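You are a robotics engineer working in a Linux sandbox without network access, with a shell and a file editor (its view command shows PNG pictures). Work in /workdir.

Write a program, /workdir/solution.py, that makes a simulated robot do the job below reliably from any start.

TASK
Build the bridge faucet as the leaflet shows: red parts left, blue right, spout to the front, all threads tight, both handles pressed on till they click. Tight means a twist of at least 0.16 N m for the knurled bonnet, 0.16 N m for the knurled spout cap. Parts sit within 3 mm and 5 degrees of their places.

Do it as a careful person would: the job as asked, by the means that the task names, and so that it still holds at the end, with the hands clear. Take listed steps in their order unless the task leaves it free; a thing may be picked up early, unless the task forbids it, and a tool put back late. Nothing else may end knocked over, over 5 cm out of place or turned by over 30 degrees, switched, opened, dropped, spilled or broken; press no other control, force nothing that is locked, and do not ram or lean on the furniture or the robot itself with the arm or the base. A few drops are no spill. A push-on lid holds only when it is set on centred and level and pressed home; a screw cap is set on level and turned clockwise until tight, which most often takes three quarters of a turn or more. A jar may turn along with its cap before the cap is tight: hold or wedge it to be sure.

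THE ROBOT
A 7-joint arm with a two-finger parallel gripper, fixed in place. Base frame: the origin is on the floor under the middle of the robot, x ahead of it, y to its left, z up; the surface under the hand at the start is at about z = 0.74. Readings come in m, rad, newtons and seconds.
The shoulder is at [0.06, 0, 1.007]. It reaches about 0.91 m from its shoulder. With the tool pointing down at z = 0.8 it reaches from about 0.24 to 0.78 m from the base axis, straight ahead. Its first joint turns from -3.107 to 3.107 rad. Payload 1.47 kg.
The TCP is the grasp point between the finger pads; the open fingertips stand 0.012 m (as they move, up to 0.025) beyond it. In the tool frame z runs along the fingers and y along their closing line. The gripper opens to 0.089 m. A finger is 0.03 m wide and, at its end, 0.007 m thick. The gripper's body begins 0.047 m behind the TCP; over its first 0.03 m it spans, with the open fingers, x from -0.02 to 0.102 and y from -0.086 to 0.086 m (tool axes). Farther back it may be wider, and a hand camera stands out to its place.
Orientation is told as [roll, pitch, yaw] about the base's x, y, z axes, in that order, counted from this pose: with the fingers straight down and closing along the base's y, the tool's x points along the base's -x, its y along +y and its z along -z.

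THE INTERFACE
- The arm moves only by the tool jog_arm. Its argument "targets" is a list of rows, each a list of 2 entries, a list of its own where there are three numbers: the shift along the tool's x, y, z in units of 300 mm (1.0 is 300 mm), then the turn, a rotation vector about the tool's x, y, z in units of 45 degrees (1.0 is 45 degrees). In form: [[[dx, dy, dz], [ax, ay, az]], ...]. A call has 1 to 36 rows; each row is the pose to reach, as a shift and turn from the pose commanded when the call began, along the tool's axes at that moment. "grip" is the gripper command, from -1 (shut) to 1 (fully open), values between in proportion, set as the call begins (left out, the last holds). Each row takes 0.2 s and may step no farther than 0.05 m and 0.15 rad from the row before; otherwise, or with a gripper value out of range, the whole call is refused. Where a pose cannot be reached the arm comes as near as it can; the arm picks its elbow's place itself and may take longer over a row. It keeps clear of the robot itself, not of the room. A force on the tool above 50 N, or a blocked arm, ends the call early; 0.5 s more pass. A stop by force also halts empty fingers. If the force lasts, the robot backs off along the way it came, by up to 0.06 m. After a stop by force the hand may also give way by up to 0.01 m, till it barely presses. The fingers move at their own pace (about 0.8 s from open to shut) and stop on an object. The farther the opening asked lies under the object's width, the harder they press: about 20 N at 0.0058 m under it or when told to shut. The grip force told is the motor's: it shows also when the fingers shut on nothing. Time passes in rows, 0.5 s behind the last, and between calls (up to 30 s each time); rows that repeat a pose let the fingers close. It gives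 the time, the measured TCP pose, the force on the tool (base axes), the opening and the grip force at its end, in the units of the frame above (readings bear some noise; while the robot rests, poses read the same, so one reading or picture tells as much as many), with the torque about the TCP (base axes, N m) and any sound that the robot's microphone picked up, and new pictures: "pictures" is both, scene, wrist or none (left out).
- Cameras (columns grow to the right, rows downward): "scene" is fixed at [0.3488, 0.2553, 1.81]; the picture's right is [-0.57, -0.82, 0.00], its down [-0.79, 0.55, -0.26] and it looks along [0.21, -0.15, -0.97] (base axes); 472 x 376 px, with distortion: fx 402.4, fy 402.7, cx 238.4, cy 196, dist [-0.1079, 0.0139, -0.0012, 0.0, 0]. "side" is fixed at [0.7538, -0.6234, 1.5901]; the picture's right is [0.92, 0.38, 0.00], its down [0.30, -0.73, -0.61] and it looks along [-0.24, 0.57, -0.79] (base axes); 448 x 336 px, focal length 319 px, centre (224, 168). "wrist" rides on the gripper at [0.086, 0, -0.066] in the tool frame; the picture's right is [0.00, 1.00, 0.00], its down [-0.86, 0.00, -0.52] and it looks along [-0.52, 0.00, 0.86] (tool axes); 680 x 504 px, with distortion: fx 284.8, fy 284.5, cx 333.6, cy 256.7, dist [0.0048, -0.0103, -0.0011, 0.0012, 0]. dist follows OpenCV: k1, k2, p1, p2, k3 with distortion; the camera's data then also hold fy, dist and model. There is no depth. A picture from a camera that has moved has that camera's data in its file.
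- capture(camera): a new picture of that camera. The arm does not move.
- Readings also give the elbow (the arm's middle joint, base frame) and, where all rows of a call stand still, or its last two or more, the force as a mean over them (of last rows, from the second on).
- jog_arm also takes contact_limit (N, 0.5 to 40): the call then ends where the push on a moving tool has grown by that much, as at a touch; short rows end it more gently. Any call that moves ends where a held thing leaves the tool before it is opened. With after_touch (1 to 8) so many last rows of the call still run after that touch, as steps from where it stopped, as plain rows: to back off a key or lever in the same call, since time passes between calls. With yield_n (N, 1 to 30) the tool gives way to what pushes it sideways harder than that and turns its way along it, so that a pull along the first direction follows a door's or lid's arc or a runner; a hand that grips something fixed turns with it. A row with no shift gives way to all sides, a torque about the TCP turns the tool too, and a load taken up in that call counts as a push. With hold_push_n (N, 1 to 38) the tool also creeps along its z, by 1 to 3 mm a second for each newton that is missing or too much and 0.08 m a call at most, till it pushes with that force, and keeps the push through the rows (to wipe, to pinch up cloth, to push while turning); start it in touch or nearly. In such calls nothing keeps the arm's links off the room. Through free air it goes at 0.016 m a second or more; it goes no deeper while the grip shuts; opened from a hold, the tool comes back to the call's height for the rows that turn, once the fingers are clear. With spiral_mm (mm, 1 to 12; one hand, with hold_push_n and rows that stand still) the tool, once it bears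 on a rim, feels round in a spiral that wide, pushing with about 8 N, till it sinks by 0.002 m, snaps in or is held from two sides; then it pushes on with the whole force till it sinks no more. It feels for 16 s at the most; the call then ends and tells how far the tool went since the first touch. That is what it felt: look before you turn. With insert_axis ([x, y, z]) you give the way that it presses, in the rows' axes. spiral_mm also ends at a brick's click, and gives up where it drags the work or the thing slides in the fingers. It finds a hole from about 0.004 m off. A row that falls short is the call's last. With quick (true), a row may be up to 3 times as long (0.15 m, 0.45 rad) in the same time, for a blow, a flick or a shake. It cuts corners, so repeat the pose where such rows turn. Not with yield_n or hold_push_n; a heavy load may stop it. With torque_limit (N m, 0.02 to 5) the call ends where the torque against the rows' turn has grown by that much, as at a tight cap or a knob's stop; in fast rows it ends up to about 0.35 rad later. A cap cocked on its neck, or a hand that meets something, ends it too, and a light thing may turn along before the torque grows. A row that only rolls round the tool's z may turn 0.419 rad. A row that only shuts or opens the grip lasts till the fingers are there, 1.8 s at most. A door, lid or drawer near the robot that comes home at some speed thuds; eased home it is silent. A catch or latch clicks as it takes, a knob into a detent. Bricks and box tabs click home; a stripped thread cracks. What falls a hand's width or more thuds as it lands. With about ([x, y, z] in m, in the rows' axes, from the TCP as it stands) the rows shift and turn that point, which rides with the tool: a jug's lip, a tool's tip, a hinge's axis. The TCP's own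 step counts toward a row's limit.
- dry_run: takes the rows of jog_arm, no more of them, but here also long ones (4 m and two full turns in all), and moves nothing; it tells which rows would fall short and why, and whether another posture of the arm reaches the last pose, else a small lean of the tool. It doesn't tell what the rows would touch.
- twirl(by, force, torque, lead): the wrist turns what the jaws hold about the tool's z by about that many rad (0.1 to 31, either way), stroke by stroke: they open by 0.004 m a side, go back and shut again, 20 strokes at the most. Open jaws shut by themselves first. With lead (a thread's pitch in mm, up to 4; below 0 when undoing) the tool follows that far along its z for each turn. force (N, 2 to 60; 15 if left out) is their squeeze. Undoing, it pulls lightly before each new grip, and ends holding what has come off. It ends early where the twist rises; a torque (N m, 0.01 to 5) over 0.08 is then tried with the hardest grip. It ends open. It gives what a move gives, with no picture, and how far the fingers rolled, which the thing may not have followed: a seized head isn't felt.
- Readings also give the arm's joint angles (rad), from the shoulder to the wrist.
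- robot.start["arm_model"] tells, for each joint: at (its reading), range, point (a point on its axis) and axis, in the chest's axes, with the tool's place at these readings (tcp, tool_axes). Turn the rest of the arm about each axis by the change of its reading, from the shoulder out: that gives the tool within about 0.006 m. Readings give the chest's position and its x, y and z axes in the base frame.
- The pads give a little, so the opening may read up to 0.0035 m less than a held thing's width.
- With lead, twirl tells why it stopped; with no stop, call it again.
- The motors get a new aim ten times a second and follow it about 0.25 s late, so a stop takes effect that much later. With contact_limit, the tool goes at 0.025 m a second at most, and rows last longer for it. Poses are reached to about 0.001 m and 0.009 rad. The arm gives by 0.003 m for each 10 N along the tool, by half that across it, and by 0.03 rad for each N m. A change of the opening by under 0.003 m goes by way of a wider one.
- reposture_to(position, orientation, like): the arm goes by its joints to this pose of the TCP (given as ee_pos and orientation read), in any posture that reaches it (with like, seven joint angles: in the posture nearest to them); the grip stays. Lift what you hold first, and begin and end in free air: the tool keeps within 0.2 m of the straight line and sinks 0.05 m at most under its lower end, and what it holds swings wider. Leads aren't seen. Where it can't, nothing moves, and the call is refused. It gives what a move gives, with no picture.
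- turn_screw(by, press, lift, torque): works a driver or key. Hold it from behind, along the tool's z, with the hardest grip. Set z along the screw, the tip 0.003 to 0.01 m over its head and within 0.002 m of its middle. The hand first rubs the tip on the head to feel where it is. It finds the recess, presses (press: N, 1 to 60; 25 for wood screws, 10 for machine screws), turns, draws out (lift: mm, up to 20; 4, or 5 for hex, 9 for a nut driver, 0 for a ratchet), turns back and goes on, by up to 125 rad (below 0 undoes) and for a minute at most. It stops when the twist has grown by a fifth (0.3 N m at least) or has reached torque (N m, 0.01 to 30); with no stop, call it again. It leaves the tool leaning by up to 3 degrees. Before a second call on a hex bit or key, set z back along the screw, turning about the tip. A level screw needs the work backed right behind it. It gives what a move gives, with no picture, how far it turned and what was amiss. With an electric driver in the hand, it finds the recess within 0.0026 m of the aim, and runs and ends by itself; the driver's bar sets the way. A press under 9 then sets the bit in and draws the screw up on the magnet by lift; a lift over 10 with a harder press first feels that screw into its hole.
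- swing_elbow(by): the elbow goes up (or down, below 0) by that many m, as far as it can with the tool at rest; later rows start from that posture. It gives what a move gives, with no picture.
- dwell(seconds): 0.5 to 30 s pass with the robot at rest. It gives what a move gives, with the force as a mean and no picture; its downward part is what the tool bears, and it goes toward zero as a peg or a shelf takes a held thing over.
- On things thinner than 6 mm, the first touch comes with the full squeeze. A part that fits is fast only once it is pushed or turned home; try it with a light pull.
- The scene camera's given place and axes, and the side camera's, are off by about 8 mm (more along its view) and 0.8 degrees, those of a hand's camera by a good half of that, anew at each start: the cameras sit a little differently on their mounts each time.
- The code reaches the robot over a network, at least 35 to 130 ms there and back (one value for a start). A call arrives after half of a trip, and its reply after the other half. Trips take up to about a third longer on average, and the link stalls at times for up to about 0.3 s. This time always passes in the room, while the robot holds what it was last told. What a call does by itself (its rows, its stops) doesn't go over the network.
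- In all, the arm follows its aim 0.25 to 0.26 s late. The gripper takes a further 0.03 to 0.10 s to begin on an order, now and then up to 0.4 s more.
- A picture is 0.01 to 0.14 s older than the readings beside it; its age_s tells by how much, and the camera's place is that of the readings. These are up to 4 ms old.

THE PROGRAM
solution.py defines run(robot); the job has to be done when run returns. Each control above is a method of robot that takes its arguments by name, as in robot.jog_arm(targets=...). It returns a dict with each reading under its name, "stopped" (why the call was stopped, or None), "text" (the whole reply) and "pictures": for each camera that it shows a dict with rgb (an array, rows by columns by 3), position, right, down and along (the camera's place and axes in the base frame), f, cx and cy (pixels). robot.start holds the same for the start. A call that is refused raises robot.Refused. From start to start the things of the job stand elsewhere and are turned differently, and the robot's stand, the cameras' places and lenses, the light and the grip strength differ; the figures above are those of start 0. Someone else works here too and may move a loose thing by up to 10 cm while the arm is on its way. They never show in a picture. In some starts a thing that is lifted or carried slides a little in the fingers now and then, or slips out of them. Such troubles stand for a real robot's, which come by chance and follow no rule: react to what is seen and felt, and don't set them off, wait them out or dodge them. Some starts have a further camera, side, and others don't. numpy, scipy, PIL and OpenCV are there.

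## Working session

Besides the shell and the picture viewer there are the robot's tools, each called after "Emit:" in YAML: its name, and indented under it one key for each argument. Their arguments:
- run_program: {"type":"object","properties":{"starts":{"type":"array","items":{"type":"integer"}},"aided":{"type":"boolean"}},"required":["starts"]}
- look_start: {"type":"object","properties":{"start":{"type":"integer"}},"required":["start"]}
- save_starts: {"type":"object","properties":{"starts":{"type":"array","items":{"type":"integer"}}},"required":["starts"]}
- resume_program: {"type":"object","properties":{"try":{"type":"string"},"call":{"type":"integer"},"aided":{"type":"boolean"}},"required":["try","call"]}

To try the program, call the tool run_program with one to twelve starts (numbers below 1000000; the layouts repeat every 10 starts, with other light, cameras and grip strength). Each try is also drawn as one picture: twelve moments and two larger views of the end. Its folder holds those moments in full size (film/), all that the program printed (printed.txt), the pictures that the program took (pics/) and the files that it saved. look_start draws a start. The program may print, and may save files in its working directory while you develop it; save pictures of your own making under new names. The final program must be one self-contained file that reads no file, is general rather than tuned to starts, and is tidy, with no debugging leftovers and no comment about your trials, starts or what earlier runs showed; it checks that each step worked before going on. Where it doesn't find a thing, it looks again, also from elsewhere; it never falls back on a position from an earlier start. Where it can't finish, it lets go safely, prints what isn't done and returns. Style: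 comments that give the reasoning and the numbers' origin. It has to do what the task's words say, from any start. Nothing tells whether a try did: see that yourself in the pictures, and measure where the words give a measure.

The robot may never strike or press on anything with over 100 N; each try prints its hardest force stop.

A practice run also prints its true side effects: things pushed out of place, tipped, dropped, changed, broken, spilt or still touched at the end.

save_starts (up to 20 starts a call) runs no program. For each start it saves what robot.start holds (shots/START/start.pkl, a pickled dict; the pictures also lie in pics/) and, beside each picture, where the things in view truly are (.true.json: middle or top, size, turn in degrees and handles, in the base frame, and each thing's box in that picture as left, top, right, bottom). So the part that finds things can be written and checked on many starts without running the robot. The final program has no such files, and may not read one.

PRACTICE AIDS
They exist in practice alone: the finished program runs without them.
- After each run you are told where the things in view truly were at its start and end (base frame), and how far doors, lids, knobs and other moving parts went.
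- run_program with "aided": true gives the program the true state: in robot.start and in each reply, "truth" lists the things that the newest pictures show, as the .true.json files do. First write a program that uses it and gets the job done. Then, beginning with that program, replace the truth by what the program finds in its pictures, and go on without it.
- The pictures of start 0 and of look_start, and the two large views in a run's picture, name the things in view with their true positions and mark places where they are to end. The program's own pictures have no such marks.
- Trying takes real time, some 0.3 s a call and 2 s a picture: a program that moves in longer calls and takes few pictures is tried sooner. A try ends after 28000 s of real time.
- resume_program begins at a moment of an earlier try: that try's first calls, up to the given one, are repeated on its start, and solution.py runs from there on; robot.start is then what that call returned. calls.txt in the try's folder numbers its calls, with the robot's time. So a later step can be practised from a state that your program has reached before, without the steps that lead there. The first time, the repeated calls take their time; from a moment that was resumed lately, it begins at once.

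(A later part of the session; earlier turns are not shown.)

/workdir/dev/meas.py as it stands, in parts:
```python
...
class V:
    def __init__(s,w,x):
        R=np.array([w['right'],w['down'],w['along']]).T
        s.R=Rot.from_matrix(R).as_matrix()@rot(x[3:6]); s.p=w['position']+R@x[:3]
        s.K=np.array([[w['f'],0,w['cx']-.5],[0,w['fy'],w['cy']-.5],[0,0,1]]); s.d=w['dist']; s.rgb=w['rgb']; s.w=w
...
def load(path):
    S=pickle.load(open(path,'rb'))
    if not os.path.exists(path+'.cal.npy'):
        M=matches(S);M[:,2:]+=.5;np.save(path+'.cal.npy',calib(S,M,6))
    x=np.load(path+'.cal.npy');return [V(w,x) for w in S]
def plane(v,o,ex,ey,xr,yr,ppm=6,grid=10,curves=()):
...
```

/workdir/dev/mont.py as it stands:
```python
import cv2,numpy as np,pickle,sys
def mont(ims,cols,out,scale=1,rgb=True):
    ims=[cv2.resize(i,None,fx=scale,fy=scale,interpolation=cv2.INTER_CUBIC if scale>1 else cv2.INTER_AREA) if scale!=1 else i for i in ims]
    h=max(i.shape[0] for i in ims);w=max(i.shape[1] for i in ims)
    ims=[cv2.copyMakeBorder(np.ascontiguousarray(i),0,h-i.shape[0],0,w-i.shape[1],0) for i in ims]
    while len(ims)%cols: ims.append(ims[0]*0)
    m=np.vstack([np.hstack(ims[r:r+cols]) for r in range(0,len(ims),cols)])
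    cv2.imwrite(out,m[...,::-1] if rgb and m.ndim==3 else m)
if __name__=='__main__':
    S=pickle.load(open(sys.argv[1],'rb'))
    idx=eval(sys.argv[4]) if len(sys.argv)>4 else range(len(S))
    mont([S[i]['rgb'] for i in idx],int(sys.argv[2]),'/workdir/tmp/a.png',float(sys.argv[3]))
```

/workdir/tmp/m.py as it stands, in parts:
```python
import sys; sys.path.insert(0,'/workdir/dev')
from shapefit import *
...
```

```bash
cd /workdir && mkdir -p src
cat > src/1_geometry.py <<'EOF'
"""Builds the bridge faucet in the leaflet's order: cartridges, bonnets, collar, spout, cap, handles.

Everything is found with the wrist camera, whose mounting error is first worked out from
its own pictures. Parts are located by fitting their outlines, on the table, in the hand
and on the faucet. Moves are checked against a height map of the table.

Poses are 4 x 4 matrices in metres. Shapes are written in mm, as measured in close
pictures; a part's origin is the middle of its underside and its z is its axis.
"""
import itertools
from dataclasses import dataclass
from functools import cached_property

import cv2
import numpy as np
from scipy.ndimage import maximum_filter
from scipy.optimize import least_squares
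from scipy.spatial.transform import Rotation

MM = 0.001
DEG = np.pi / 180
X, Y, Z = np.eye(3)
inv, norm = np.linalg.inv, np.linalg.norm


class Trouble(Exception):
    """A step did not work; the caller looks again and retries."""


# ---------------------------------------------------------------- poses

def shift(by):
    pose = np.eye(4)
    pose[:3, 3] = by
    return pose


def turn(rotvec, about=(0, 0, 0)):
    pose = np.eye(4)
    pose[:3, :3] = cv2.Rodrigues(np.array(rotvec, float))[0]
    pose[:3, 3] = about - pose[:3, :3] @ about
    return pose


def place(pose, points):
    return np.asarray(points) @ pose[:3, :3].T + pose[:3, 3]


def rotvec_of(pose):
    return Rotation.from_matrix(pose[:3, :3]).as_rotvec()


def tilt_of(pose):
    return np.arccos(np.clip(pose[2, 2], -1, 1))


def heading_of(vector):
    return np.arctan2(vector[1], vector[0])


def wrap(angle, period=2 * np.pi):
    return (angle + period / 2) % period - period / 2


def unit(vectors):
    return vectors / norm(vectors, axis=-1, keepdims=True)


def line(start, end, step, turn_step=0.12):
    """Evenly spaced poses after start, up to end."""
    way = inv(start) @ end
    rotvec = rotvec_of(way)
    count = max(1, int(np.ceil(max(norm(way[:3, 3]) / step, norm(rotvec) / turn_step))))
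    return [start @ shift(way[:3, 3] * k / count) @ turn(rotvec * k / count)
            for k in range(1, count + 1)]


# ---------------------------------------------------------------- shapes

def lathe(profile, at=(0, 0, 0), rotvec=(0, 0, 0)):
    """Points on a convex turned piece, from its (radius, height) pairs."""
    angle = np.linspace(0, 2 * np.pi, 32, endpoint=False)
    points = [np.c_[r * np.cos(angle), r * np.sin(angle), np.full(32, z)] for r, z in profile]
    return place(shift(at) @ turn(rotvec), np.vstack(points)) * MM


def box(xs, ys, zs):
    return np.array(list(itertools.product(xs, ys, zs))) * MM


def tube(path, radius):
    """Convex pieces of a bent tube whose middle line lies in the y-z plane."""
    rings = [lathe([(radius, 0)], point, X * np.arctan2(-way[1], way[2]))
             for point, way in zip(path, np.gradient(path, axis=0))]
    return [np.vstack(pair) for pair in zip(rings, rings[1:])]


@dataclass(eq=False)
class Shape:
    pieces: list                # convex point sets whose union is the thing
    spine: np.ndarray           # points well inside it, in its main colour
    mouths: tuple = ()          # rims within the outline: (radius, height, +1 top or -1 underside)
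    rests: tuple = (0,)         # tilts in degrees in which it can lie, or lean on a board's edge
    period: float = 0           # it looks the same after this turn about z; 0 if it is round

    @cached_property
    def points(self):
        return np.vstack(self.pieces)

    @cached_property
    def middle(self):
        return self.spine.mean(0)


def spine(*points):
    return np.array(points) * MM


NECK = np.array([(0, -y, 17) for y in (12, 23, 34)]
                + [(0, -43 - 19 * np.sin(a), 36 - 19 * np.cos(a)) for a in np.linspace(0, np.pi / 2, 4)]
                + [(0, -62, z) for z in (46, 58, 70)]
                + [(0, -99 + 37 * np.cos(a), 80 + 37 * np.sin(a)) for a in np.linspace(0, np.pi, 10)]
                + [(0, -136, 63)])
SLAB = box((-135, 135), (-80.5, 35.5), (0, 20))

CARTRIDGE = Shape([lathe([(7.5, 0), (8.5, 1.5), (8.5, 34)]), lathe([(4.8, 34), (4.8, 72.5), (3.3, 74)])],
                  spine((0, 0, 20)), rests=(0, 92))
BONNET = Shape([lathe([(19, 0), (20, 1.5), (20, 16), (18, 25), (15, 31), (9, 34)])],
               spine((0, 0, 16)), mouths=((6.3, 33.5, 1), (14.7, 0.3, -1)), rests=(0, 90, 148))
COLLAR = Shape([lathe([(15.5, 0), (18, 4), (18, 10), (15.5, 14)])], spine((0, 0, 7)),
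               mouths=((9.2, 14, 1), (15.5, 14, 1), (9.2, 0, -1), (15.5, 0, -1)), rests=(0, 35, 90))
CAP = Shape([lathe([(13, 0), (15, 2), (15, 14), (6.8, 18)]), lathe([(6.8, 18), (9.8, 25), (6.8, 32), (1.5, 36)])],
            spine((0, 0, 13)), mouths=((5, 0, -1),), rests=(0, 60, 114))
HANDLE = Shape([lathe([(10.6, 0), (13, 29), (12, 30)])]
               + [place(turn(Z * k * np.pi / 2), lathe(profile, (0, 0, 20.5), Y * np.pi / 2)) for k in range(4)
                  for profile in ([(4.4, 9), (4.2, 19.5)], [(4.2, 19.5), (6.5, 23.5), (6.5, 28), (2.5, 31)])],
               spine((0, 0, 18)), rests=(0, 62, 180), period=np.pi / 2)
SPOUT = Shape([lathe([(16, 0), (16, 40)]), lathe([(11, 51), (11, 63)], (0, -136, 0))] + tube(NECK, 9),
              spine((0, 0, 10), (0, 0, 30), *NECK[1::2]), rests=(0, 90, -90), period=2 * np.pi)
# The body's origin is on the table under the riser. The leaflet's view from above has the
# slab's wide side (-y) in front, so left is -x.
BODY = Shape([lathe(profile, (x, 0, 0)) for x in (-100, 100) for profile in (
                 [(28, 20), (28, 23), (12, 34)], [(12, 34), (12, 71)], [(19, 71), (19, 108)],
                 [(13.5, 108), (13.5, 116.5), (12, 118)])]
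             + [lathe([(10, -90), (10, 90)], (0, 0, 82), Y * np.pi / 2), lathe([(12, 66), (17, 74), (17, 100)]),
                lathe([(19, 108), (19, 112)]), lathe([(7.7, 112), (7.7, 166)]), lathe([(3.8, 166), (3.8, 178)])],
             spine(*[(x, 0, 82) for x in range(-100, 101, 25)],
                   *[(x, 0, z) for x in (-100, 100) for z in (30, 55)]), period=2 * np.pi)


@dataclass(eq=False)
class Part:
    name: str
    shape: Shape
    colour: str
    pose: np.ndarray = None     # where it was last seen or put; None if not known
    fitted: bool = False        # it sits on the faucet

    @property
    def middle(self):
        return place(self.pose, self.shape.middle)


def fingertip(width):
    """How far the fingertips stand beyond the TCP: the fingers swing on 55 mm links, from
    12 mm when fully open to 25 mm at an opening of 18 mm."""
    return np.sqrt((55 * MM) ** 2 - (width / 2 - 9 * MM) ** 2) - 30 * MM


def finger_boxes(width):
    """Pad, shank, knuckle and outer link of both fingers, in the tool frame."""
    half, tip = width / 2 / MM, fingertip(width) / MM
    finger = [box((-15, 15), (half, half + 7), (tip - 10, tip)),
              box((-15, 15), (half, half + 13), (tip - 40, tip - 10)),
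              box((-15, 15), (half, half + 22), (tip - 54, tip - 40)),
              box((-15, 15), (half + 5, half + 36), (tip - 68, tip - 54)),
              box((-7, 7), (half + 5, half + 52), (tip - 100, tip - 68))]
    return finger + [corners * (1, -1, 1) for corners in finger]


PALM = [box((-24, 24), (-54, 54), (-90, -47)), box((-55, 38), (-54, 54), (-175, -90))]
CAMERA_BOXES = [box((70, 110), (-15, 15), (-100, -60)), box((38, 70), (-7, 7), (-125, -92))]
EOF
cat > src/2_vision.py <<'EOF'


# ---------------------------------------------------------------- pictures

def ramp(value, low, high):
    return np.clip((value - low) / (high - low), 0, 1)


def chroma(rgb):
    """log(R/G) and log(G/B), which hardly change with brightness; the 8 tames dark noise."""
    logs = np.log(rgb.astype(np.float32) + 8)
    return logs[..., :2] - logs[..., 1:]


def sample(image, pixels):
    return cv2.remap(image, pixels.astype(np.float32), None, cv2.INTER_LINEAR,
                     borderMode=cv2.BORDER_REPLICATE)


@dataclass
class Camera:
    """What is learnt about the wrist camera at this start."""
    mount: np.ndarray           # its told pose in the tool frame
    error: np.ndarray           # its true pose in the frame of the told one
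    wood: np.ndarray            # chroma of the table; other colours are counted from it


class View:
    """A wrist picture, taken at rest."""

    def __init__(self, picture, camera, width):
        self.rgb, self.camera, self.width = picture["rgb"], camera, width
        self.told = shift(picture["position"])
        axes = np.column_stack([picture["right"], picture["down"], picture["along"]])
        self.told[:3, :3] = Rotation.from_matrix(axes).as_matrix()
        self.focal = np.array([picture["f"], picture.get("fy", picture["f"])])
        self.centre = np.array([picture["cx"], picture["cy"]]) - 0.5     # as array indices
        self.dist = np.array(picture.get("dist", np.zeros(5)), float)
        self.size = np.array(self.rgb.shape[1::-1])

    @property
    def eye(self):
        return self.told @ self.camera.error

    @property
    def tool(self):
        return self.told @ inv(self.camera.mount)

    def project(self, points):
        eye = self.eye
        local = (points - eye[:3, 3]) @ eye[:3, :3]
        depth = np.maximum(local[..., 2], 0.005)
        x, y = local[..., 0] / depth, local[..., 1] / depth
        k1, k2, p1, p2, k3 = self.dist
        r2 = np.minimum(x * x + y * y, 3)       # the polynomial holds only up to the picture's corners
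        gain = 1 + r2 * (k1 + r2 * (k2 + r2 * k3)) + np.clip(2 * p1 * y + 2 * p2 * x, -0.1, 0.1)
        return np.stack([x * gain + p2 * r2, y * gain + p1 * r2], -1) * self.focal + self.centre

    def rays(self, pixels):
        """Unit rays in the camera's frame."""
        flat = cv2.undistortPoints(((pixels - self.centre) / self.focal)[:, None], np.eye(3), self.dist)
        return unit(np.c_[flat[:, 0], np.ones(len(flat))])

    def paint(self, mask, pieces, pose):
        for piece in pieces:
            pixels = self.project(place(pose, piece)).round().astype(np.int32)
            cv2.fillConvexPoly(mask, cv2.convexHull(pixels), 1)

    def unhidden(self, behind_hand=True, others=()):
        """1 where neither the hand, nor the other parts, nor the picture's border hide things."""
        hidden = np.ones(self.rgb.shape[:2], np.uint8)
        hidden[1:-1, 1:-1] = 0
        self.paint(hidden, PALM[:1] + (finger_boxes(self.width) if behind_hand else []), self.tool)
        for part in others:
            self.paint(hidden, part.shape.pieces, part.pose)
        return 1 - cv2.dilate(hidden, np.ones((7, 7))).astype(np.float32)

    @cached_property
    def colours(self):
        """How much each pixel looks like each material, from 0 to 1.

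        Counted from the wood's chroma, brass lies near (0.05, 0.4), red (0.8, -0.1), blue
        (-0.45, -0.7), the boards (-0.29, -0.26) and white (-0.15, -0.15). Shade and glare
        move wood along the line b = 1.3 a. The ramps lie midway between these clusters.
        """
        rgb = cv2.GaussianBlur(self.rgb.astype(np.float32), (0, 0), 0.6)
        a, b = np.moveaxis(chroma(rgb) - self.camera.wood, -1, 0)
        yellow = b - 1.3 * a
        # White has no colour of its own: it has far more blue light than its surroundings.
        around = cv2.medianBlur(np.ascontiguousarray(self.rgb[..., 2]), 71)
        bright = np.log((rgb[..., 2] + 8) / (around.astype(np.float32) + 8))
        return {
            "brass": ramp(yellow, 0.1, 0.26) * ramp(b, -0.16, -0.04),
            "red": ramp(a - np.maximum(b, 0), 0.15, 0.4),
            "blue": ramp(-b, 0.36, 0.52),
            "white": ramp(bright, 0.08, 0.3) * ramp(-b, 0.02, 0.1) * ramp(b, -0.36, -0.28),
            "board": ramp(-a, 0.2, 0.25) * ramp(b, -0.42, -0.34) * ramp(-b, 0.14, 0.2),
            "wood": ramp(a, -0.1, -0.05) * ramp(-abs(yellow), -0.2, -0.12),
        }

    @cached_property
    def contrast(self):
        """Channels in which edges are sought; colour counts more than light, which shadows share."""
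        r, g, b = np.moveaxis(self.rgb.astype(np.float32), -1, 0)
        return np.dstack([(r + g + b) / 3, 2.5 * (r - g), 2.5 * (g - b)])

    @cached_property
    def features(self):
        grey = cv2.cvtColor(self.rgb, cv2.COLOR_RGB2GRAY)
        sift = cv2.SIFT_create(2500, contrastThreshold=0.01)
        points, descriptors = sift.detectAndCompute(grey, self.unhidden().astype(np.uint8))
        # SIFT doubles the picture first, which puts its points a quarter pixel too far.
        return self.rays(np.array([point.pt for point in points]) - 0.25), descriptors


def calibrate(views):
    """The camera's mounting error, at which the rays to a feature seen in two views meet,
    and those features' places."""
    pairs, rays = [], []
    for i, j in itertools.combinations(range(len(views)), 2):
        (rays_i, marks_i), (rays_j, marks_j) = views[i].features, views[j].features
        for best, second in cv2.BFMatcher().knnMatch(marks_i, marks_j, k=2):
            if best.distance < 0.7 * second.distance:
                pairs.append((i, j))
                rays.append((rays_i[best.queryIdx], rays_j[best.trainIdx]))
    if len(pairs) < 200:
        raise Trouble("too few features to calibrate the camera")
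    pairs, rays = np.array(pairs), np.array(rays)
    told = np.array([view.told for view in views])

    def meet(error, chosen):
        eyes = (told @ shift(error[:3]) @ turn(error[3:]))[pairs[chosen]]
        first, second = np.einsum("nkij,nkj->kni", eyes[..., :3, :3], rays[chosen])
        base, across = eyes[:, 1, :3, 3] - eyes[:, 0, :3, 3], np.cross(first, second)
        sine = norm(across, axis=1) + 1e-9
        depths = [(np.cross(base, ray) * across).sum(1) / sine ** 2 for ray in (second, first)]
        miss = (base * across).sum(1) / sine / np.hypot(*depths) * views[0].focal[0]
        sound = (sine > 0.15) & (np.minimum(*depths) > 0.1) & (np.maximum(*depths) < 1)
        return miss, eyes[:, 0, :3, 3] + first * depths[0][:, None], sound

    error = np.zeros(6)
    for gate in (16, 3, 0.8):       # px; false matches drop out as the estimate sharpens
        miss, _, sound = meet(error, slice(None))
        chosen = sound & (abs(miss) < gate)
        error = least_squares(lambda guess: meet(guess, chosen)[0], error,
                              loss="cauchy", f_scale=gate / 4, x_scale=0.01).x
    return shift(error[:3]) @ turn(error[3:]), meet(error, chosen)[1]


# ---------------------------------------------------------------- fitting outlines

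def trace(pixels, points, gap):
    """Evenly spaced points on the convex hull of a projected point set, with outward normals."""
    order = cv2.convexHull(pixels.astype(np.float32), returnPoints=False)[:, 0]
    order = np.append(order, order[0])
    sides = np.diff(pixels[order], axis=0)
    lengths = norm(sides, axis=1) + 1e-9
    ends = np.cumsum(lengths)
    along = np.arange(0, ends[-1], gap)
    side = np.searchsorted(ends, along)
    share = ((ends[side] - along) / lengths[side])[:, None]
    return (points[order[side]] * share + points[order[side + 1]] * (1 - share),
            sides[side, ::-1] * (1, -1) / lengths[side, None], pixels[order])


def outline(shape, pose, view):
    """Points on the silhouette and on the mouths that face the camera, their normals in the
    picture, and which of them are on the silhouette."""
    points = place(pose, shape.points)
    pixels = view.project(points).clip(-50, view.size + 50)
    corner, span = pixels.min(0) - 3, np.ptp(pixels, axis=0) + 7
    gap = max(1.5, span.max() / 60)
    cuts = np.cumsum([len(piece) for piece in shape.pieces])[:-1]
    traced = [trace(*piece, gap) for piece in zip(np.split(pixels, cuts), np.split(points, cuts))]
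    mask = np.zeros((span[::-1] * 3).astype(int), np.uint8)       # thirds of a pixel
    for _, _, hull in traced:
        cv2.fillConvexPoly(mask, ((hull - corner) * 3).round().astype(np.int32), 1)
    points, normals = (np.vstack([piece[k] for piece in traced]) for k in (0, 1))
    outside = sample(mask, ((view.project(points) + 0.7 * normals - corner) * 3)[None])[0] == 0
    points, normals = points[outside], normals[outside]
    count = len(points)
    for radius, height, side in shape.mouths:
        ring = place(pose, lathe([(radius, height)]))
        if side * unit(view.eye[:3, 3] - ring.mean(0)) @ pose[:3, 2] > 0.35:
            more, more_normals, _ = trace(view.project(ring), ring, gap)
            points, normals = np.vstack([points, more]), np.vstack([normals, more_normals])
    return points, normals, np.arange(len(points)) < count


ANY_WAY = (1, 1, 1, 1, 1, 1)        # how freely a fit may shift and turn along x, y, z
STANDING = (1, 1, 0, 0, 0, 1)


class Fitter:
    """Fits a part's outline to a few views."""

    def __init__(self, part, views, others=(), held=False):
        self.shape, self.views = part.shape, views
        self.own = [view.colours[part.colour] for view in views]
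        self.inside = self.own
        if part.shape is CARTRIDGE:     # its stem is brass
            self.inside = [np.maximum(own, view.colours["brass"]) for own, view in zip(self.own, views)]
        self.unhidden = [view.unhidden(not held, others) for view in views]

    def edges(self, pose, index, reach):
        """For the visible outline points: how far out along the normal the best edge within
        reach (px) lies and how strong it is; and the share of the outline that is visible."""
        view = self.views[index]
        points, normals, outer = outline(self.shape, pose, view)
        if not len(points):
            return None
        pixels = view.project(points)
        seen = sample(self.unhidden[index], pixels[None])[0] > 0.9
        if seen.sum() < 8:
            return None
        points, normals, outer, pixels = points[seen], normals[seen], outer[seen], pixels[seen]
        steps = np.arange(-reach - 3, reach + 3.1, 0.25)
        across = pixels[:, None] + normals[:, None] * steps[:, None]
        profile = sample(view.contrast, across)
        # A step is a quarter pixel: the change over 1.5 px, against the brightness there ...
        change = norm(profile[:, 15:-9] - profile[:, 9:-15], axis=2) / (profile[..., 0].mean(1)[:, None] + 30)
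        # ... and the part's colour in the 3 px inside less that in the 3 px outside.
        total = np.cumsum(sample(self.inside[index], across), axis=1)
        drop = (total[:, 11:-13] + total[:, 12:-12] - total[:, :-24] - total[:, 23:-1]) / 11
        strength = np.tanh(change) + 0.6 * drop * outer[:, None]
        return points, normals, steps[12:-12][strength.argmax(1)], strength.max(1), seen.mean()

    def refine(self, pose, reaches=(10, 8, 5, 4, 3, 2), freedom=ANY_WAY, frame=np.eye(4)):
        """Robust Gauss-Newton steps that move the outline onto the edges. Freedom is told
        along the axes of frame; a unit step is 1 mm or 0.04 rad."""
        axes = frame[:3, :3].T
        scale = np.array(freedom) * np.repeat([MM, 0.04], 3)
        for reach in reaches:
            pivot, rows, misses, weights = place(pose, self.shape.middle), [], [], []
            for index, view in enumerate(self.views):
                found = self.edges(pose, index, reach)
                if found:
                    points, normals, miss, strength, _ = found
                    moves = np.concatenate([np.broadcast_to(axes[:, None], (3, *points.shape)),
                                            np.cross(axes[:, None], points - pivot)]) * scale[:, None, None]
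                    rows.append(((view.project(points + moves) - view.project(points)) * normals).sum(2).T)
                    misses.append(miss)
                    weights.append(ramp(strength, 0.08, 0.4))
            if not rows:
                break
            rows, misses, weights = np.vstack(rows), np.concatenate(misses), np.concatenate(weights)
            step = np.zeros(6)
            for spread in (reach, reach / 2, reach / 4, reach / 4, reach / 4):
                weighted = rows.T * weights / (1 + ((misses - rows @ step) / spread) ** 2)
                step = np.linalg.solve(weighted @ rows + 0.2 * reach * np.eye(6), weighted @ misses)
            step = step * scale
            pose = shift(step[:3] @ axes) @ turn(step[3:] @ axes, pivot) @ pose
        return pose

    def score(self, pose):
        """The share of the outline that lies on the best edge within 5 px (a quarter does by
        chance), less if the inside has the wrong colour or little of the part is seen."""
        hits, colour, seen = 0, 0, 0
        for index, view in enumerate(self.views):
            found = self.edges(pose, index, 5)
            if found:
                points, normals, miss, strength, share = found
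                hits += share * np.mean(ramp(-abs(miss), -1.75, -0.75) * (strength > 0.12))
                inner = view.project(points)[:, None] - normals[:, None] * np.array([-2, 2, 4])[:, None]
                colour += share * sample(self.own[index], inner).max(1).mean()
                seen += share
        if not seen:
            return 0
        return hits / max(seen, 0.6 * min(len(self.views), 2)) * ramp(colour / seen, 0.05, 0.25)

    def best(self, guesses, freedom=ANY_WAY):
        """The best score and pose that the guesses lead to."""
        rough = [self.refine(pose, (10, 7, 5), freedom) for pose in guesses]
        rough.sort(key=self.score, reverse=True)
        fine = [self.refine(pose, (5, 4, 3, 3, 2, 2), freedom) for pose in rough[:3]]
        return max(((self.score(pose), pose) for pose in fine), key=lambda pair: pair[0])


def guesses_at(shape, middle):
    """The ways a small part may lie with its middle there."""
    for tilt in shape.rests:
        if tilt % 180:      # a tipped handle lies on two arms, hence the 45 degrees
            turns = [turn(Z * heading * DEG) @ turn(Y * tilt * DEG) @ turn(Z * 45 * DEG)
                     for heading in range(0, 360, 30 if shape is CARTRIDGE else 45)]
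        else:
            turns = [turn(Z * heading * DEG) @ turn(Y * tilt * DEG)
                     for heading in ((0, 30, 60) if shape.period else (0,))]
        for turned in turns:
            yield shift(middle) @ turned @ shift(-shape.middle)


# ---------------------------------------------------------------- searching the table

class Grid:
    """Cells over the table: all that the arm can reach in front of it, and a rim beyond."""

    def __init__(self, cell):
        self.cell, self.corner = cell, np.array([0.1, -0.95])
        self.shape = (round(1.0 / cell), round(1.9 / cell))
        self.xy = np.moveaxis(np.indices(self.shape), 0, -1) * cell + self.corner

    def level(self, height):
        return np.dstack([self.xy, np.full(self.shape, height)])

    def index(self, points):
        cells = ((points[..., :2] - self.corner) / self.cell).round().astype(int)
        return tuple(np.moveaxis(cells.clip(0, np.array(self.shape) - 1), -1, 0))

    def polygon(self, points):
        """The footprint of a convex point set, for OpenCV's drawing."""
        return cv2.convexHull(np.column_stack(self.index(points)[::-1]).astype(np.int32))


COARSE, FINE = Grid(5 * MM), Grid(2 * MM)


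class Search:
    """Finds where all views agree on a colour."""

    def __init__(self, views, table, allowed):
        self.views, self.table, self.allowed = views, table, allowed
        self.levels = np.arange(0.005, 0.15, 0.01)
        self.pixels = [[view.project(COARSE.level(table + z)).astype(np.float32) for z in self.levels]
                       for view in views]

    def volume(self, colour, others, levels):
        """Mean of the colour over the views that see a cell; one view alone counts half."""
        total, count = np.zeros((2, levels, *COARSE.shape), np.float32)
        for view, pixels in zip(self.views, self.pixels):
            unhidden = view.unhidden(others=others)
            image = np.dstack([cv2.blur(view.colours[colour], (3, 3)) * unhidden, unhidden])
            for level in range(levels):
                seen = sample(image, pixels[level])
                total[level] += seen[..., 0]
                count[level] += seen[..., 1]
        return total / np.maximum(count, 2) * self.allowed

    def spots(self, part, others):
        """Likely middles of a small part, best first."""
        volume = np.array([cv2.GaussianBlur(level ** 2, (0, 0), 1.6)
                           for level in self.volume(part.colour, others, 5)])
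        peaks = np.argwhere((volume == maximum_filter(volume, (9, 7, 7))) & (volume > 0.04))
        peaks = sorted(peaks, key=lambda peak: -volume[tuple(peak)])[:6]
        return [np.append(COARSE.xy[i, j], self.table + self.levels[k]) for k, i, j in peaks]

    def sweeps(self, part, others):
        """Likely poses of a long part: where its spine, lying in any way, meets most colour."""
        volume = self.volume(part.colour, others, len(self.levels)) ** 2
        found = []
        for tilt, heading in itertools.product(part.shape.rests, range(0, 360, 5)):
            turned = turn(Z * heading * DEG) @ turn(Y * tilt * DEG)
            for support in (0,) if part.shape is BODY else (0, BOARD):
                pose = shift(Z * (support - place(turned, part.shape.points)[:, 2].min())) @ turned
                match = sum(np.roll(volume[abs(self.levels - point[2]).argmin()],
                                    -(point[:2] / COARSE.cell).round().astype(int), (0, 1))
                            for point in place(pose, part.shape.spine))
                cell = np.unravel_index(match.argmax(), match.shape)
                found.append((match.max(), shift(np.append(COARSE.xy[cell], self.table)) @ pose))
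        return [pose for _, pose in sorted(found, key=lambda pair: -pair[0])[:4]]

    def find(self, part, others):
        """The best score and pose of the part, not counting what the other parts explain."""
        if len(part.shape.spine) > 1:
            return Fitter(part, self.views, others).best(self.sweeps(part, others),
                                                         STANDING if part.shape is BODY else ANY_WAY)
        best = (0, None)
        for spot in self.spots(part, others):
            seeing = [view for view in self.views if sample(view.unhidden(), view.project(spot)[None, None]) > 0.9]
            seeing.sort(key=lambda view: norm(view.eye[:3, 3] - spot))
            found = Fitter(part, seeing[:3], others).best(guesses_at(part.shape, spot))
            print('    spot', part.name, spot.round(3), round(found[0], 2))
            best = max(best, found, key=lambda pair: pair[0])
        return best
BOARD = 14 * MM
EOF
cat > build.sh <<'EOF'
#!/bin/bash
cd /workdir; cat src/*.py > dev/sol.py
EOF
chmod +x build.sh; ./build.sh
cat > dev/data.py <<'EOF'
import sys,pickle,time,os; sys.path.insert(0,'/workdir/dev')
os.environ['OMP_NUM_THREADS']='1';os.environ['OPENBLAS_NUM_THREADS']='1'
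from sol import *
from mont import mont
np.set_printoptions(suppress=True,linewidth=200)
MOUNT=shift([.0863,0,-.066]);MOUNT[:3,:3]=np.array([[0,1,0],[-.856,0,-.517],[-.517,0,.856]]).T
STARTS=[10,1,2,3,4,5,6,7,8,9,11,15]
def loadv(st):
    path=f'/workdir/runs/006_start{st}/shots.pkl';S=pickle.load(open(path,'rb'));x=np.load(path+'.cal.npy')
    cam=Camera(MOUNT,shift(x[:3])@turn(x[3:]),np.median(chroma(S[0]['rgb'][:300]).reshape(-1,2),0))
    V=[View(s,cam,s['width']) for s in S]
    T={}
    for v,s in zip(V,S):
        v.tag=s['tag']
        for t in s['truth']: T[(t['name'],round(t['centre'][0],2),round(t['centre'][1],1))]=t
    return V,list(T.values())
def mkparts(): return [Part('faucet body on its granite slab',BODY,'brass'),Part('swan neck spout',SPOUT,'brass'),Part('hot handle',HANDLE,'red'),Part('cold handle',HANDLE,'blue'),Part('red cartridge',CARTRIDGE,'red'),Part('blue cartridge',CARTRIDGE,'blue'),Part('knurled bonnet',BONNET,'brass'),Part('knurled bonnet',BONNET,'brass'),Part('knurled spout cap',CAP,'brass'),Part('porcelain collar',COLLAR,'white')]
def boxmid(shape,pose):
    P=np.vstack([shape.points,SLAB]) if shape is BODY else shape.points
    return place(pose,(P.min(0)+P.max(0))/2)
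def err(part,pose,T):
    c=boxmid(part.shape,pose);t=min((t for t in T if t['name']==part.name),key=lambda t:norm(c-t['centre']))
    return ((c-t['centre'])*1e3).round(1),round(tilt_of(pose)/DEG-t['tilt'],1),round(wrap(heading_of(pose[:,0])-t['yaw']*DEG,part.shape.period)/DEG,1) if part.shape.period else 0
def draw(v,shape,pose,size=300):
    P,n,o=outline(shape,pose,v);u=v.project(P);c=(u.min(0)+u.max(0))/2;k=size/(np.ptp(u,axis=0).max()*1.3+10)
    M=np.array([[k,0,size/2-k*c[0]],[0,k,size/2-k*c[1]]]);im=cv2.warpAffine(v.rgb,M,(size,size),flags=cv2.INTER_CUBIC)
    for q in u*k+M[:,2]: cv2.circle(im,tuple((q*16).astype(int)),14,(0,255,0),-1,cv2.LINE_AA,4)
    return im
EOF
cat > tmp/t.py <<'EOF'
import sys; sys.path.insert(0,'/workdir/dev')
from data import *
for st in map(int,sys.argv[1:]):
    V,T=loadv(st);t0=time.time();s=Search(V[:6],.74,COARSE.xy[...,0]<.83);known=[]
    for p in mkparts():
        sc,p.pose=s.find(p,known);known.append(p);print(st,p.name,round(sc,2),*err(p,p.pose,T),round(time.time()-t0,1))
EOF
python3 tmp/t.py 8
```

```text
8 faucet body on its granite slab 0.28 [  4.3  43.9 -20. ] 0.0 179.7 0.9
8 swan neck spout 0.63 [ 0.3 -2.3 -0.7] -0.9 0.4 1.6
    spot hot handle [0.71  0.33  0.775] 0.89
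    spot hot handle [ 0.68  -0.265  0.775] 0.14
    spot hot handle [ 0.315 -0.835  0.745] 0.55
    spot hot handle [ 0.325 -0.8    0.775] 0.51
8 hot handle 0.89 [ 0.1 -2.2 -0.9] 0.5 0.5 2.7
    spot cold handle [ 0.605 -0.38   0.775] 0.92
    spot cold handle [0.72  0.265 0.765] 0.14
8 cold handle 0.92 [ 0.6 -2.5 -0.1] 1.2 0.3 3.5
    spot red cartridge [ 0.68  -0.265  0.775] 0.7
    spot red cartridge [ 0.315 -0.835  0.745] 0.52
    spot red cartridge [ 0.325 -0.8    0.775] 0.47
8 red cartridge 0.7 [ 0.4 -1.8  1.9] 2.5 0 3.9
    spot blue cartridge [0.72  0.265 0.765] 0.6
8 blue cartridge 0.6 [ 1.5 -2.6 -6.1] 2.1 0 4.1
    spot knurled bonnet [0.46  0.31  0.755] 0.64
    spot knurled bonnet [ 0.54  -0.075  0.755] 0.62
    spot knurled bonnet [0.5   0.46  0.755] 0.25
8 knurled bonnet 0.64 [-0.9 -1.6 -8.6] 92.7 0 5.0
    spot knurled bonnet [ 0.54  -0.075  0.755] 0.62
    spot knurled bonnet [0.5   0.46  0.755] 0.25
8 knurled bonnet 0.62 [ 0.3 -1.8 -8.4] 99.4 0 5.6
    spot knurled spout cap [0.5   0.46  0.755] 0.58
8 knurled spout cap 0.58 [  3.1 -13.5   5.5] -70.0 0 5.9
    spot porcelain collar [0.81  0.305 0.745] 0.66
    spot porcelain collar [0.5   0.    0.765] 0.48
    spot porcelain collar [0.585 0.005 0.765] 0.67
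    spot porcelain collar [0.435 0.1   0.765] 0.64
    spot porcelain collar [ 0.82  -0.17   0.785] 0.36
    spot porcelain collar [0.535 0.08  0.765] 0.59
8 porcelain collar 0.67 [-231.8 -306.1   15.6] 91.4 0 7.8
```

```bash
cd /workdir && ls && cat build.sh && wc -l src/* dev/*.py
```

```text
build.sh
dev
pics
runs
shots
solution.py
src
start0
tmp
#!/bin/bash
cd /workdir; cat src/*.py > dev/sol.py
  182 src/1_geometry.py
  374 src/2_vision.py
   67 dev/base.py
   48 dev/cal0.py
   28 dev/data.py
   40 dev/meas.py
   12 dev/mont.py
   48 dev/shapefit.py
   28 dev/shapes.py
  556 dev/sol.py
 1383 total
```

```bash
cd /workdir && cat src/1_geometry.py
```

```text
"""Builds the bridge faucet in the leaflet's order: cartridges, bonnets, collar, spout, cap, handles.

Everything is found with the wrist camera, whose mounting error is first worked out from
its own pictures. Parts are located by fitting their outlines, on the table, in the hand
and on the faucet. Moves are checked against a height map of the table.

Poses are 4 x 4 matrices in metres. Shapes are written in mm, as measured in close
pictures; a part's origin is the middle of its underside and its z is its axis.
"""
import itertools
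from dataclasses import dataclass
from functools import cached_property

import cv2
import numpy as np
from scipy.ndimage import maximum_filter
from scipy.optimize import least_squares
from scipy.spatial.transform import Rotation

MM = 0.001
DEG = np.pi / 180
X, Y, Z = np.eye(3)
inv, norm = np.linalg.inv, np.linalg.norm


class Trouble(Exception):
    """A step did not work; the caller looks again and retries."""


# ---------------------------------------------------------------- poses

def shift(by):
    pose = np.eye(4)
    pose[:3, 3] = by
    return pose


def turn(rotvec, about=(0, 0, 0)):
    pose = np.eye(4)
    pose[:3, :3] = cv2.Rodrigues(np.array(rotvec, float))[0]
    pose[:3, 3] = about - pose[:3, :3] @ about
    return pose


def place(pose, points):
    return np.asarray(points) @ pose[:3, :3].T + pose[:3, 3]


def rotvec_of(pose):
    return Rotation.from_matrix(pose[:3, :3]).as_rotvec()


def tilt_of(pose):
    return np.arccos(np.clip(pose[2, 2], -1, 1))


def heading_of(vector):
    return np.arctan2(vector[1], vector[0])


def wrap(angle, period=2 * np.pi):
    return (angle + period / 2) % period - period / 2


def unit(vectors):
    return vectors / norm(vectors, axis=-1, keepdims=True)


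def line(start, end, step, turn_step=0.12):
    """Evenly spaced poses after start, up to end."""
    way = inv(start) @ end
    rotvec = rotvec_of(way)
    count = max(1, int(np.ceil(max(norm(way[:3, 3]) / step, norm(rotvec) / turn_step))))
    return [start @ shift(way[:3, 3] * k / count) @ turn(rotvec * k / count)
            for k in range(1, count + 1)]


# ---------------------------------------------------------------- shapes

def lathe(profile, at=(0, 0, 0), rotvec=(0, 0, 0)):
    """Points on a convex turned piece, from its (radius, height) pairs."""
    angle = np.linspace(0, 2 * np.pi, 32, endpoint=False)
    points = [np.c_[r * np.cos(angle), r * np.sin(angle), np.full(32, z)] for r, z in profile]
    return place(shift(at) @ turn(rotvec), np.vstack(points)) * MM


def box(xs, ys, zs):
    return np.array(list(itertools.product(xs, ys, zs))) * MM


def tube(path, radius):
    """Convex pieces of a bent tube whose middle line lies in the y-z plane."""
    rings = [lathe([(radius, 0)], point, X * np.arctan2(-way[1], way[2]))
             for point, way in zip(path, np.gradient(path, axis=0))]
    return [np.vstack(pair) for pair in zip(rings, rings[1:])]


@dataclass(eq=False)
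class Shape:
    pieces: list                # convex point sets whose union is the thing
    spine: np.ndarray           # points well inside it, in its main colour
    mouths: tuple = ()          # rims within the outline: (radius, height, +1 top or -1 underside)
    rests: tuple = (0,)         # tilts in degrees in which it can lie, or lean on a board's edge
    period: float = 0           # it looks the same after this turn about z; 0 if it is round

    @cached_property
    def points(self):
        return np.vstack(self.pieces)

    @cached_property
    def middle(self):
        return self.spine.mean(0)


def spine(*points):
    return np.array(points) * MM


NECK = np.array([(0, -y, 17) for y in (12, 23, 34)]
                + [(0, -43 - 19 * np.sin(a), 36 - 19 * np.cos(a)) for a in np.linspace(0, np.pi / 2, 4)]
                + [(0, -62, z) for z in (46, 58, 70)]
                + [(0, -99 + 37 * np.cos(a), 80 + 37 * np.sin(a)) for a in np.linspace(0, np.pi, 10)]
                + [(0, -136, 63)])
SLAB = box((-135, 135), (-80.5, 35.5), (0, 20))

CARTRIDGE = Shape([lathe([(7.5, 0), (8.5, 1.5), (8.5, 34)]), lathe([(4.8, 34), (4.8, 72.5), (3.3, 74)])],
                  spine((0, 0, 20)), rests=(0, 92))
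BONNET = Shape([lathe([(19, 0), (20, 1.5), (20, 16), (18, 25), (15, 31), (9, 34)])],
               spine((0, 0, 16)), mouths=((6.3, 33.5, 1), (14.7, 0.3, -1)), rests=(0, 90, 148))
COLLAR = Shape([lathe([(15.5, 0), (18, 4), (18, 10), (15.5, 14)])], spine((0, 0, 7)),
               mouths=((9.2, 14, 1), (15.5, 14, 1), (9.2, 0, -1), (15.5, 0, -1)), rests=(0, 35, 90))
CAP = Shape([lathe([(13, 0), (15, 2), (15, 14), (6.8, 18)]), lathe([(6.8, 18), (9.8, 25), (6.8, 32), (1.5, 36)])],
            spine((0, 0, 13)), mouths=((5, 0, -1),), rests=(0, 60, 114))
HANDLE = Shape([lathe([(10.6, 0), (13, 29), (12, 30)])]
               + [place(turn(Z * k * np.pi / 2), lathe(profile, (0, 0, 20.5), Y * np.pi / 2)) for k in range(4)
                  for profile in ([(4.4, 9), (4.2, 19.5)], [(4.2, 19.5), (6.5, 23.5), (6.5, 28), (2.5, 31)])],
               spine((0, 0, 18)), rests=(0, 62, 180), period=np.pi / 2)
SPOUT = Shape([lathe([(16, 0), (16, 40)]), lathe([(11, 51), (11, 63)], (0, -136, 0))] + tube(NECK, 9),
              spine((0, 0, 10), (0, 0, 30), *NECK[1::2]), rests=(0, 90, -90), period=2 * np.pi)
# The body's origin is on the table under the riser. The leaflet's view from above has the
# slab's wide side (-y) in front, so left is -x.
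BODY = Shape([lathe(profile, (x, 0, 0)) for x in (-100, 100) for profile in (
                 [(28, 20), (28, 23), (12, 34)], [(12, 34), (12, 71)], [(19, 71), (19, 108)],
                 [(13.5, 108), (13.5, 116.5), (12, 118)])]
             + [lathe([(10, -90), (10, 90)], (0, 0, 82), Y * np.pi / 2), lathe([(12, 66), (17, 74), (17, 100)]),
                lathe([(19, 108), (19, 112)]), lathe([(7.7, 112), (7.7, 166)]), lathe([(3.8, 166), (3.8, 178)])],
             spine(*[(x, 0, 82) for x in range(-100, 101, 25)],
                   *[(x, 0, z) for x in (-100, 100) for z in (30, 55)]), period=2 * np.pi)


@dataclass(eq=False)
class Part:
    name: str
    shape: Shape
    colour: str
    pose: np.ndarray = None     # where it was last seen or put; None if not known
    fitted: bool = False        # it sits on the faucet

    @property
    def middle(self):
        return place(self.pose, self.shape.middle)


def fingertip(width):
    """How far the fingertips stand beyond the TCP: the fingers swing on 55 mm links, from
    12 mm when fully open to 25 mm at an opening of 18 mm."""
    return np.sqrt((55 * MM) ** 2 - (width / 2 - 9 * MM) ** 2) - 30 * MM


def finger_boxes(width):
    """Pad, shank, knuckle and outer link of both fingers, in the tool frame."""
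    half, tip = width / 2 / MM, fingertip(width) / MM
    finger = [box((-15, 15), (half, half + 7), (tip - 10, tip)),
              box((-15, 15), (half, half + 13), (tip - 40, tip - 10)),
              box((-15, 15), (half, half + 22), (tip - 54, tip - 40)),
              box((-15, 15), (half + 5, half + 36), (tip - 68, tip - 54)),
              box((-7, 7), (half + 5, half + 52), (tip - 100, tip - 68))]
    return finger + [corners * (1, -1, 1) for corners in finger]


PALM = [box((-24, 24), (-54, 54), (-90, -47)), box((-55, 38), (-54, 54), (-175, -90))]
CAMERA_BOXES = [box((70, 110), (-15, 15), (-100, -60)), box((38, 70), (-7, 7), (-125, -92))]
```

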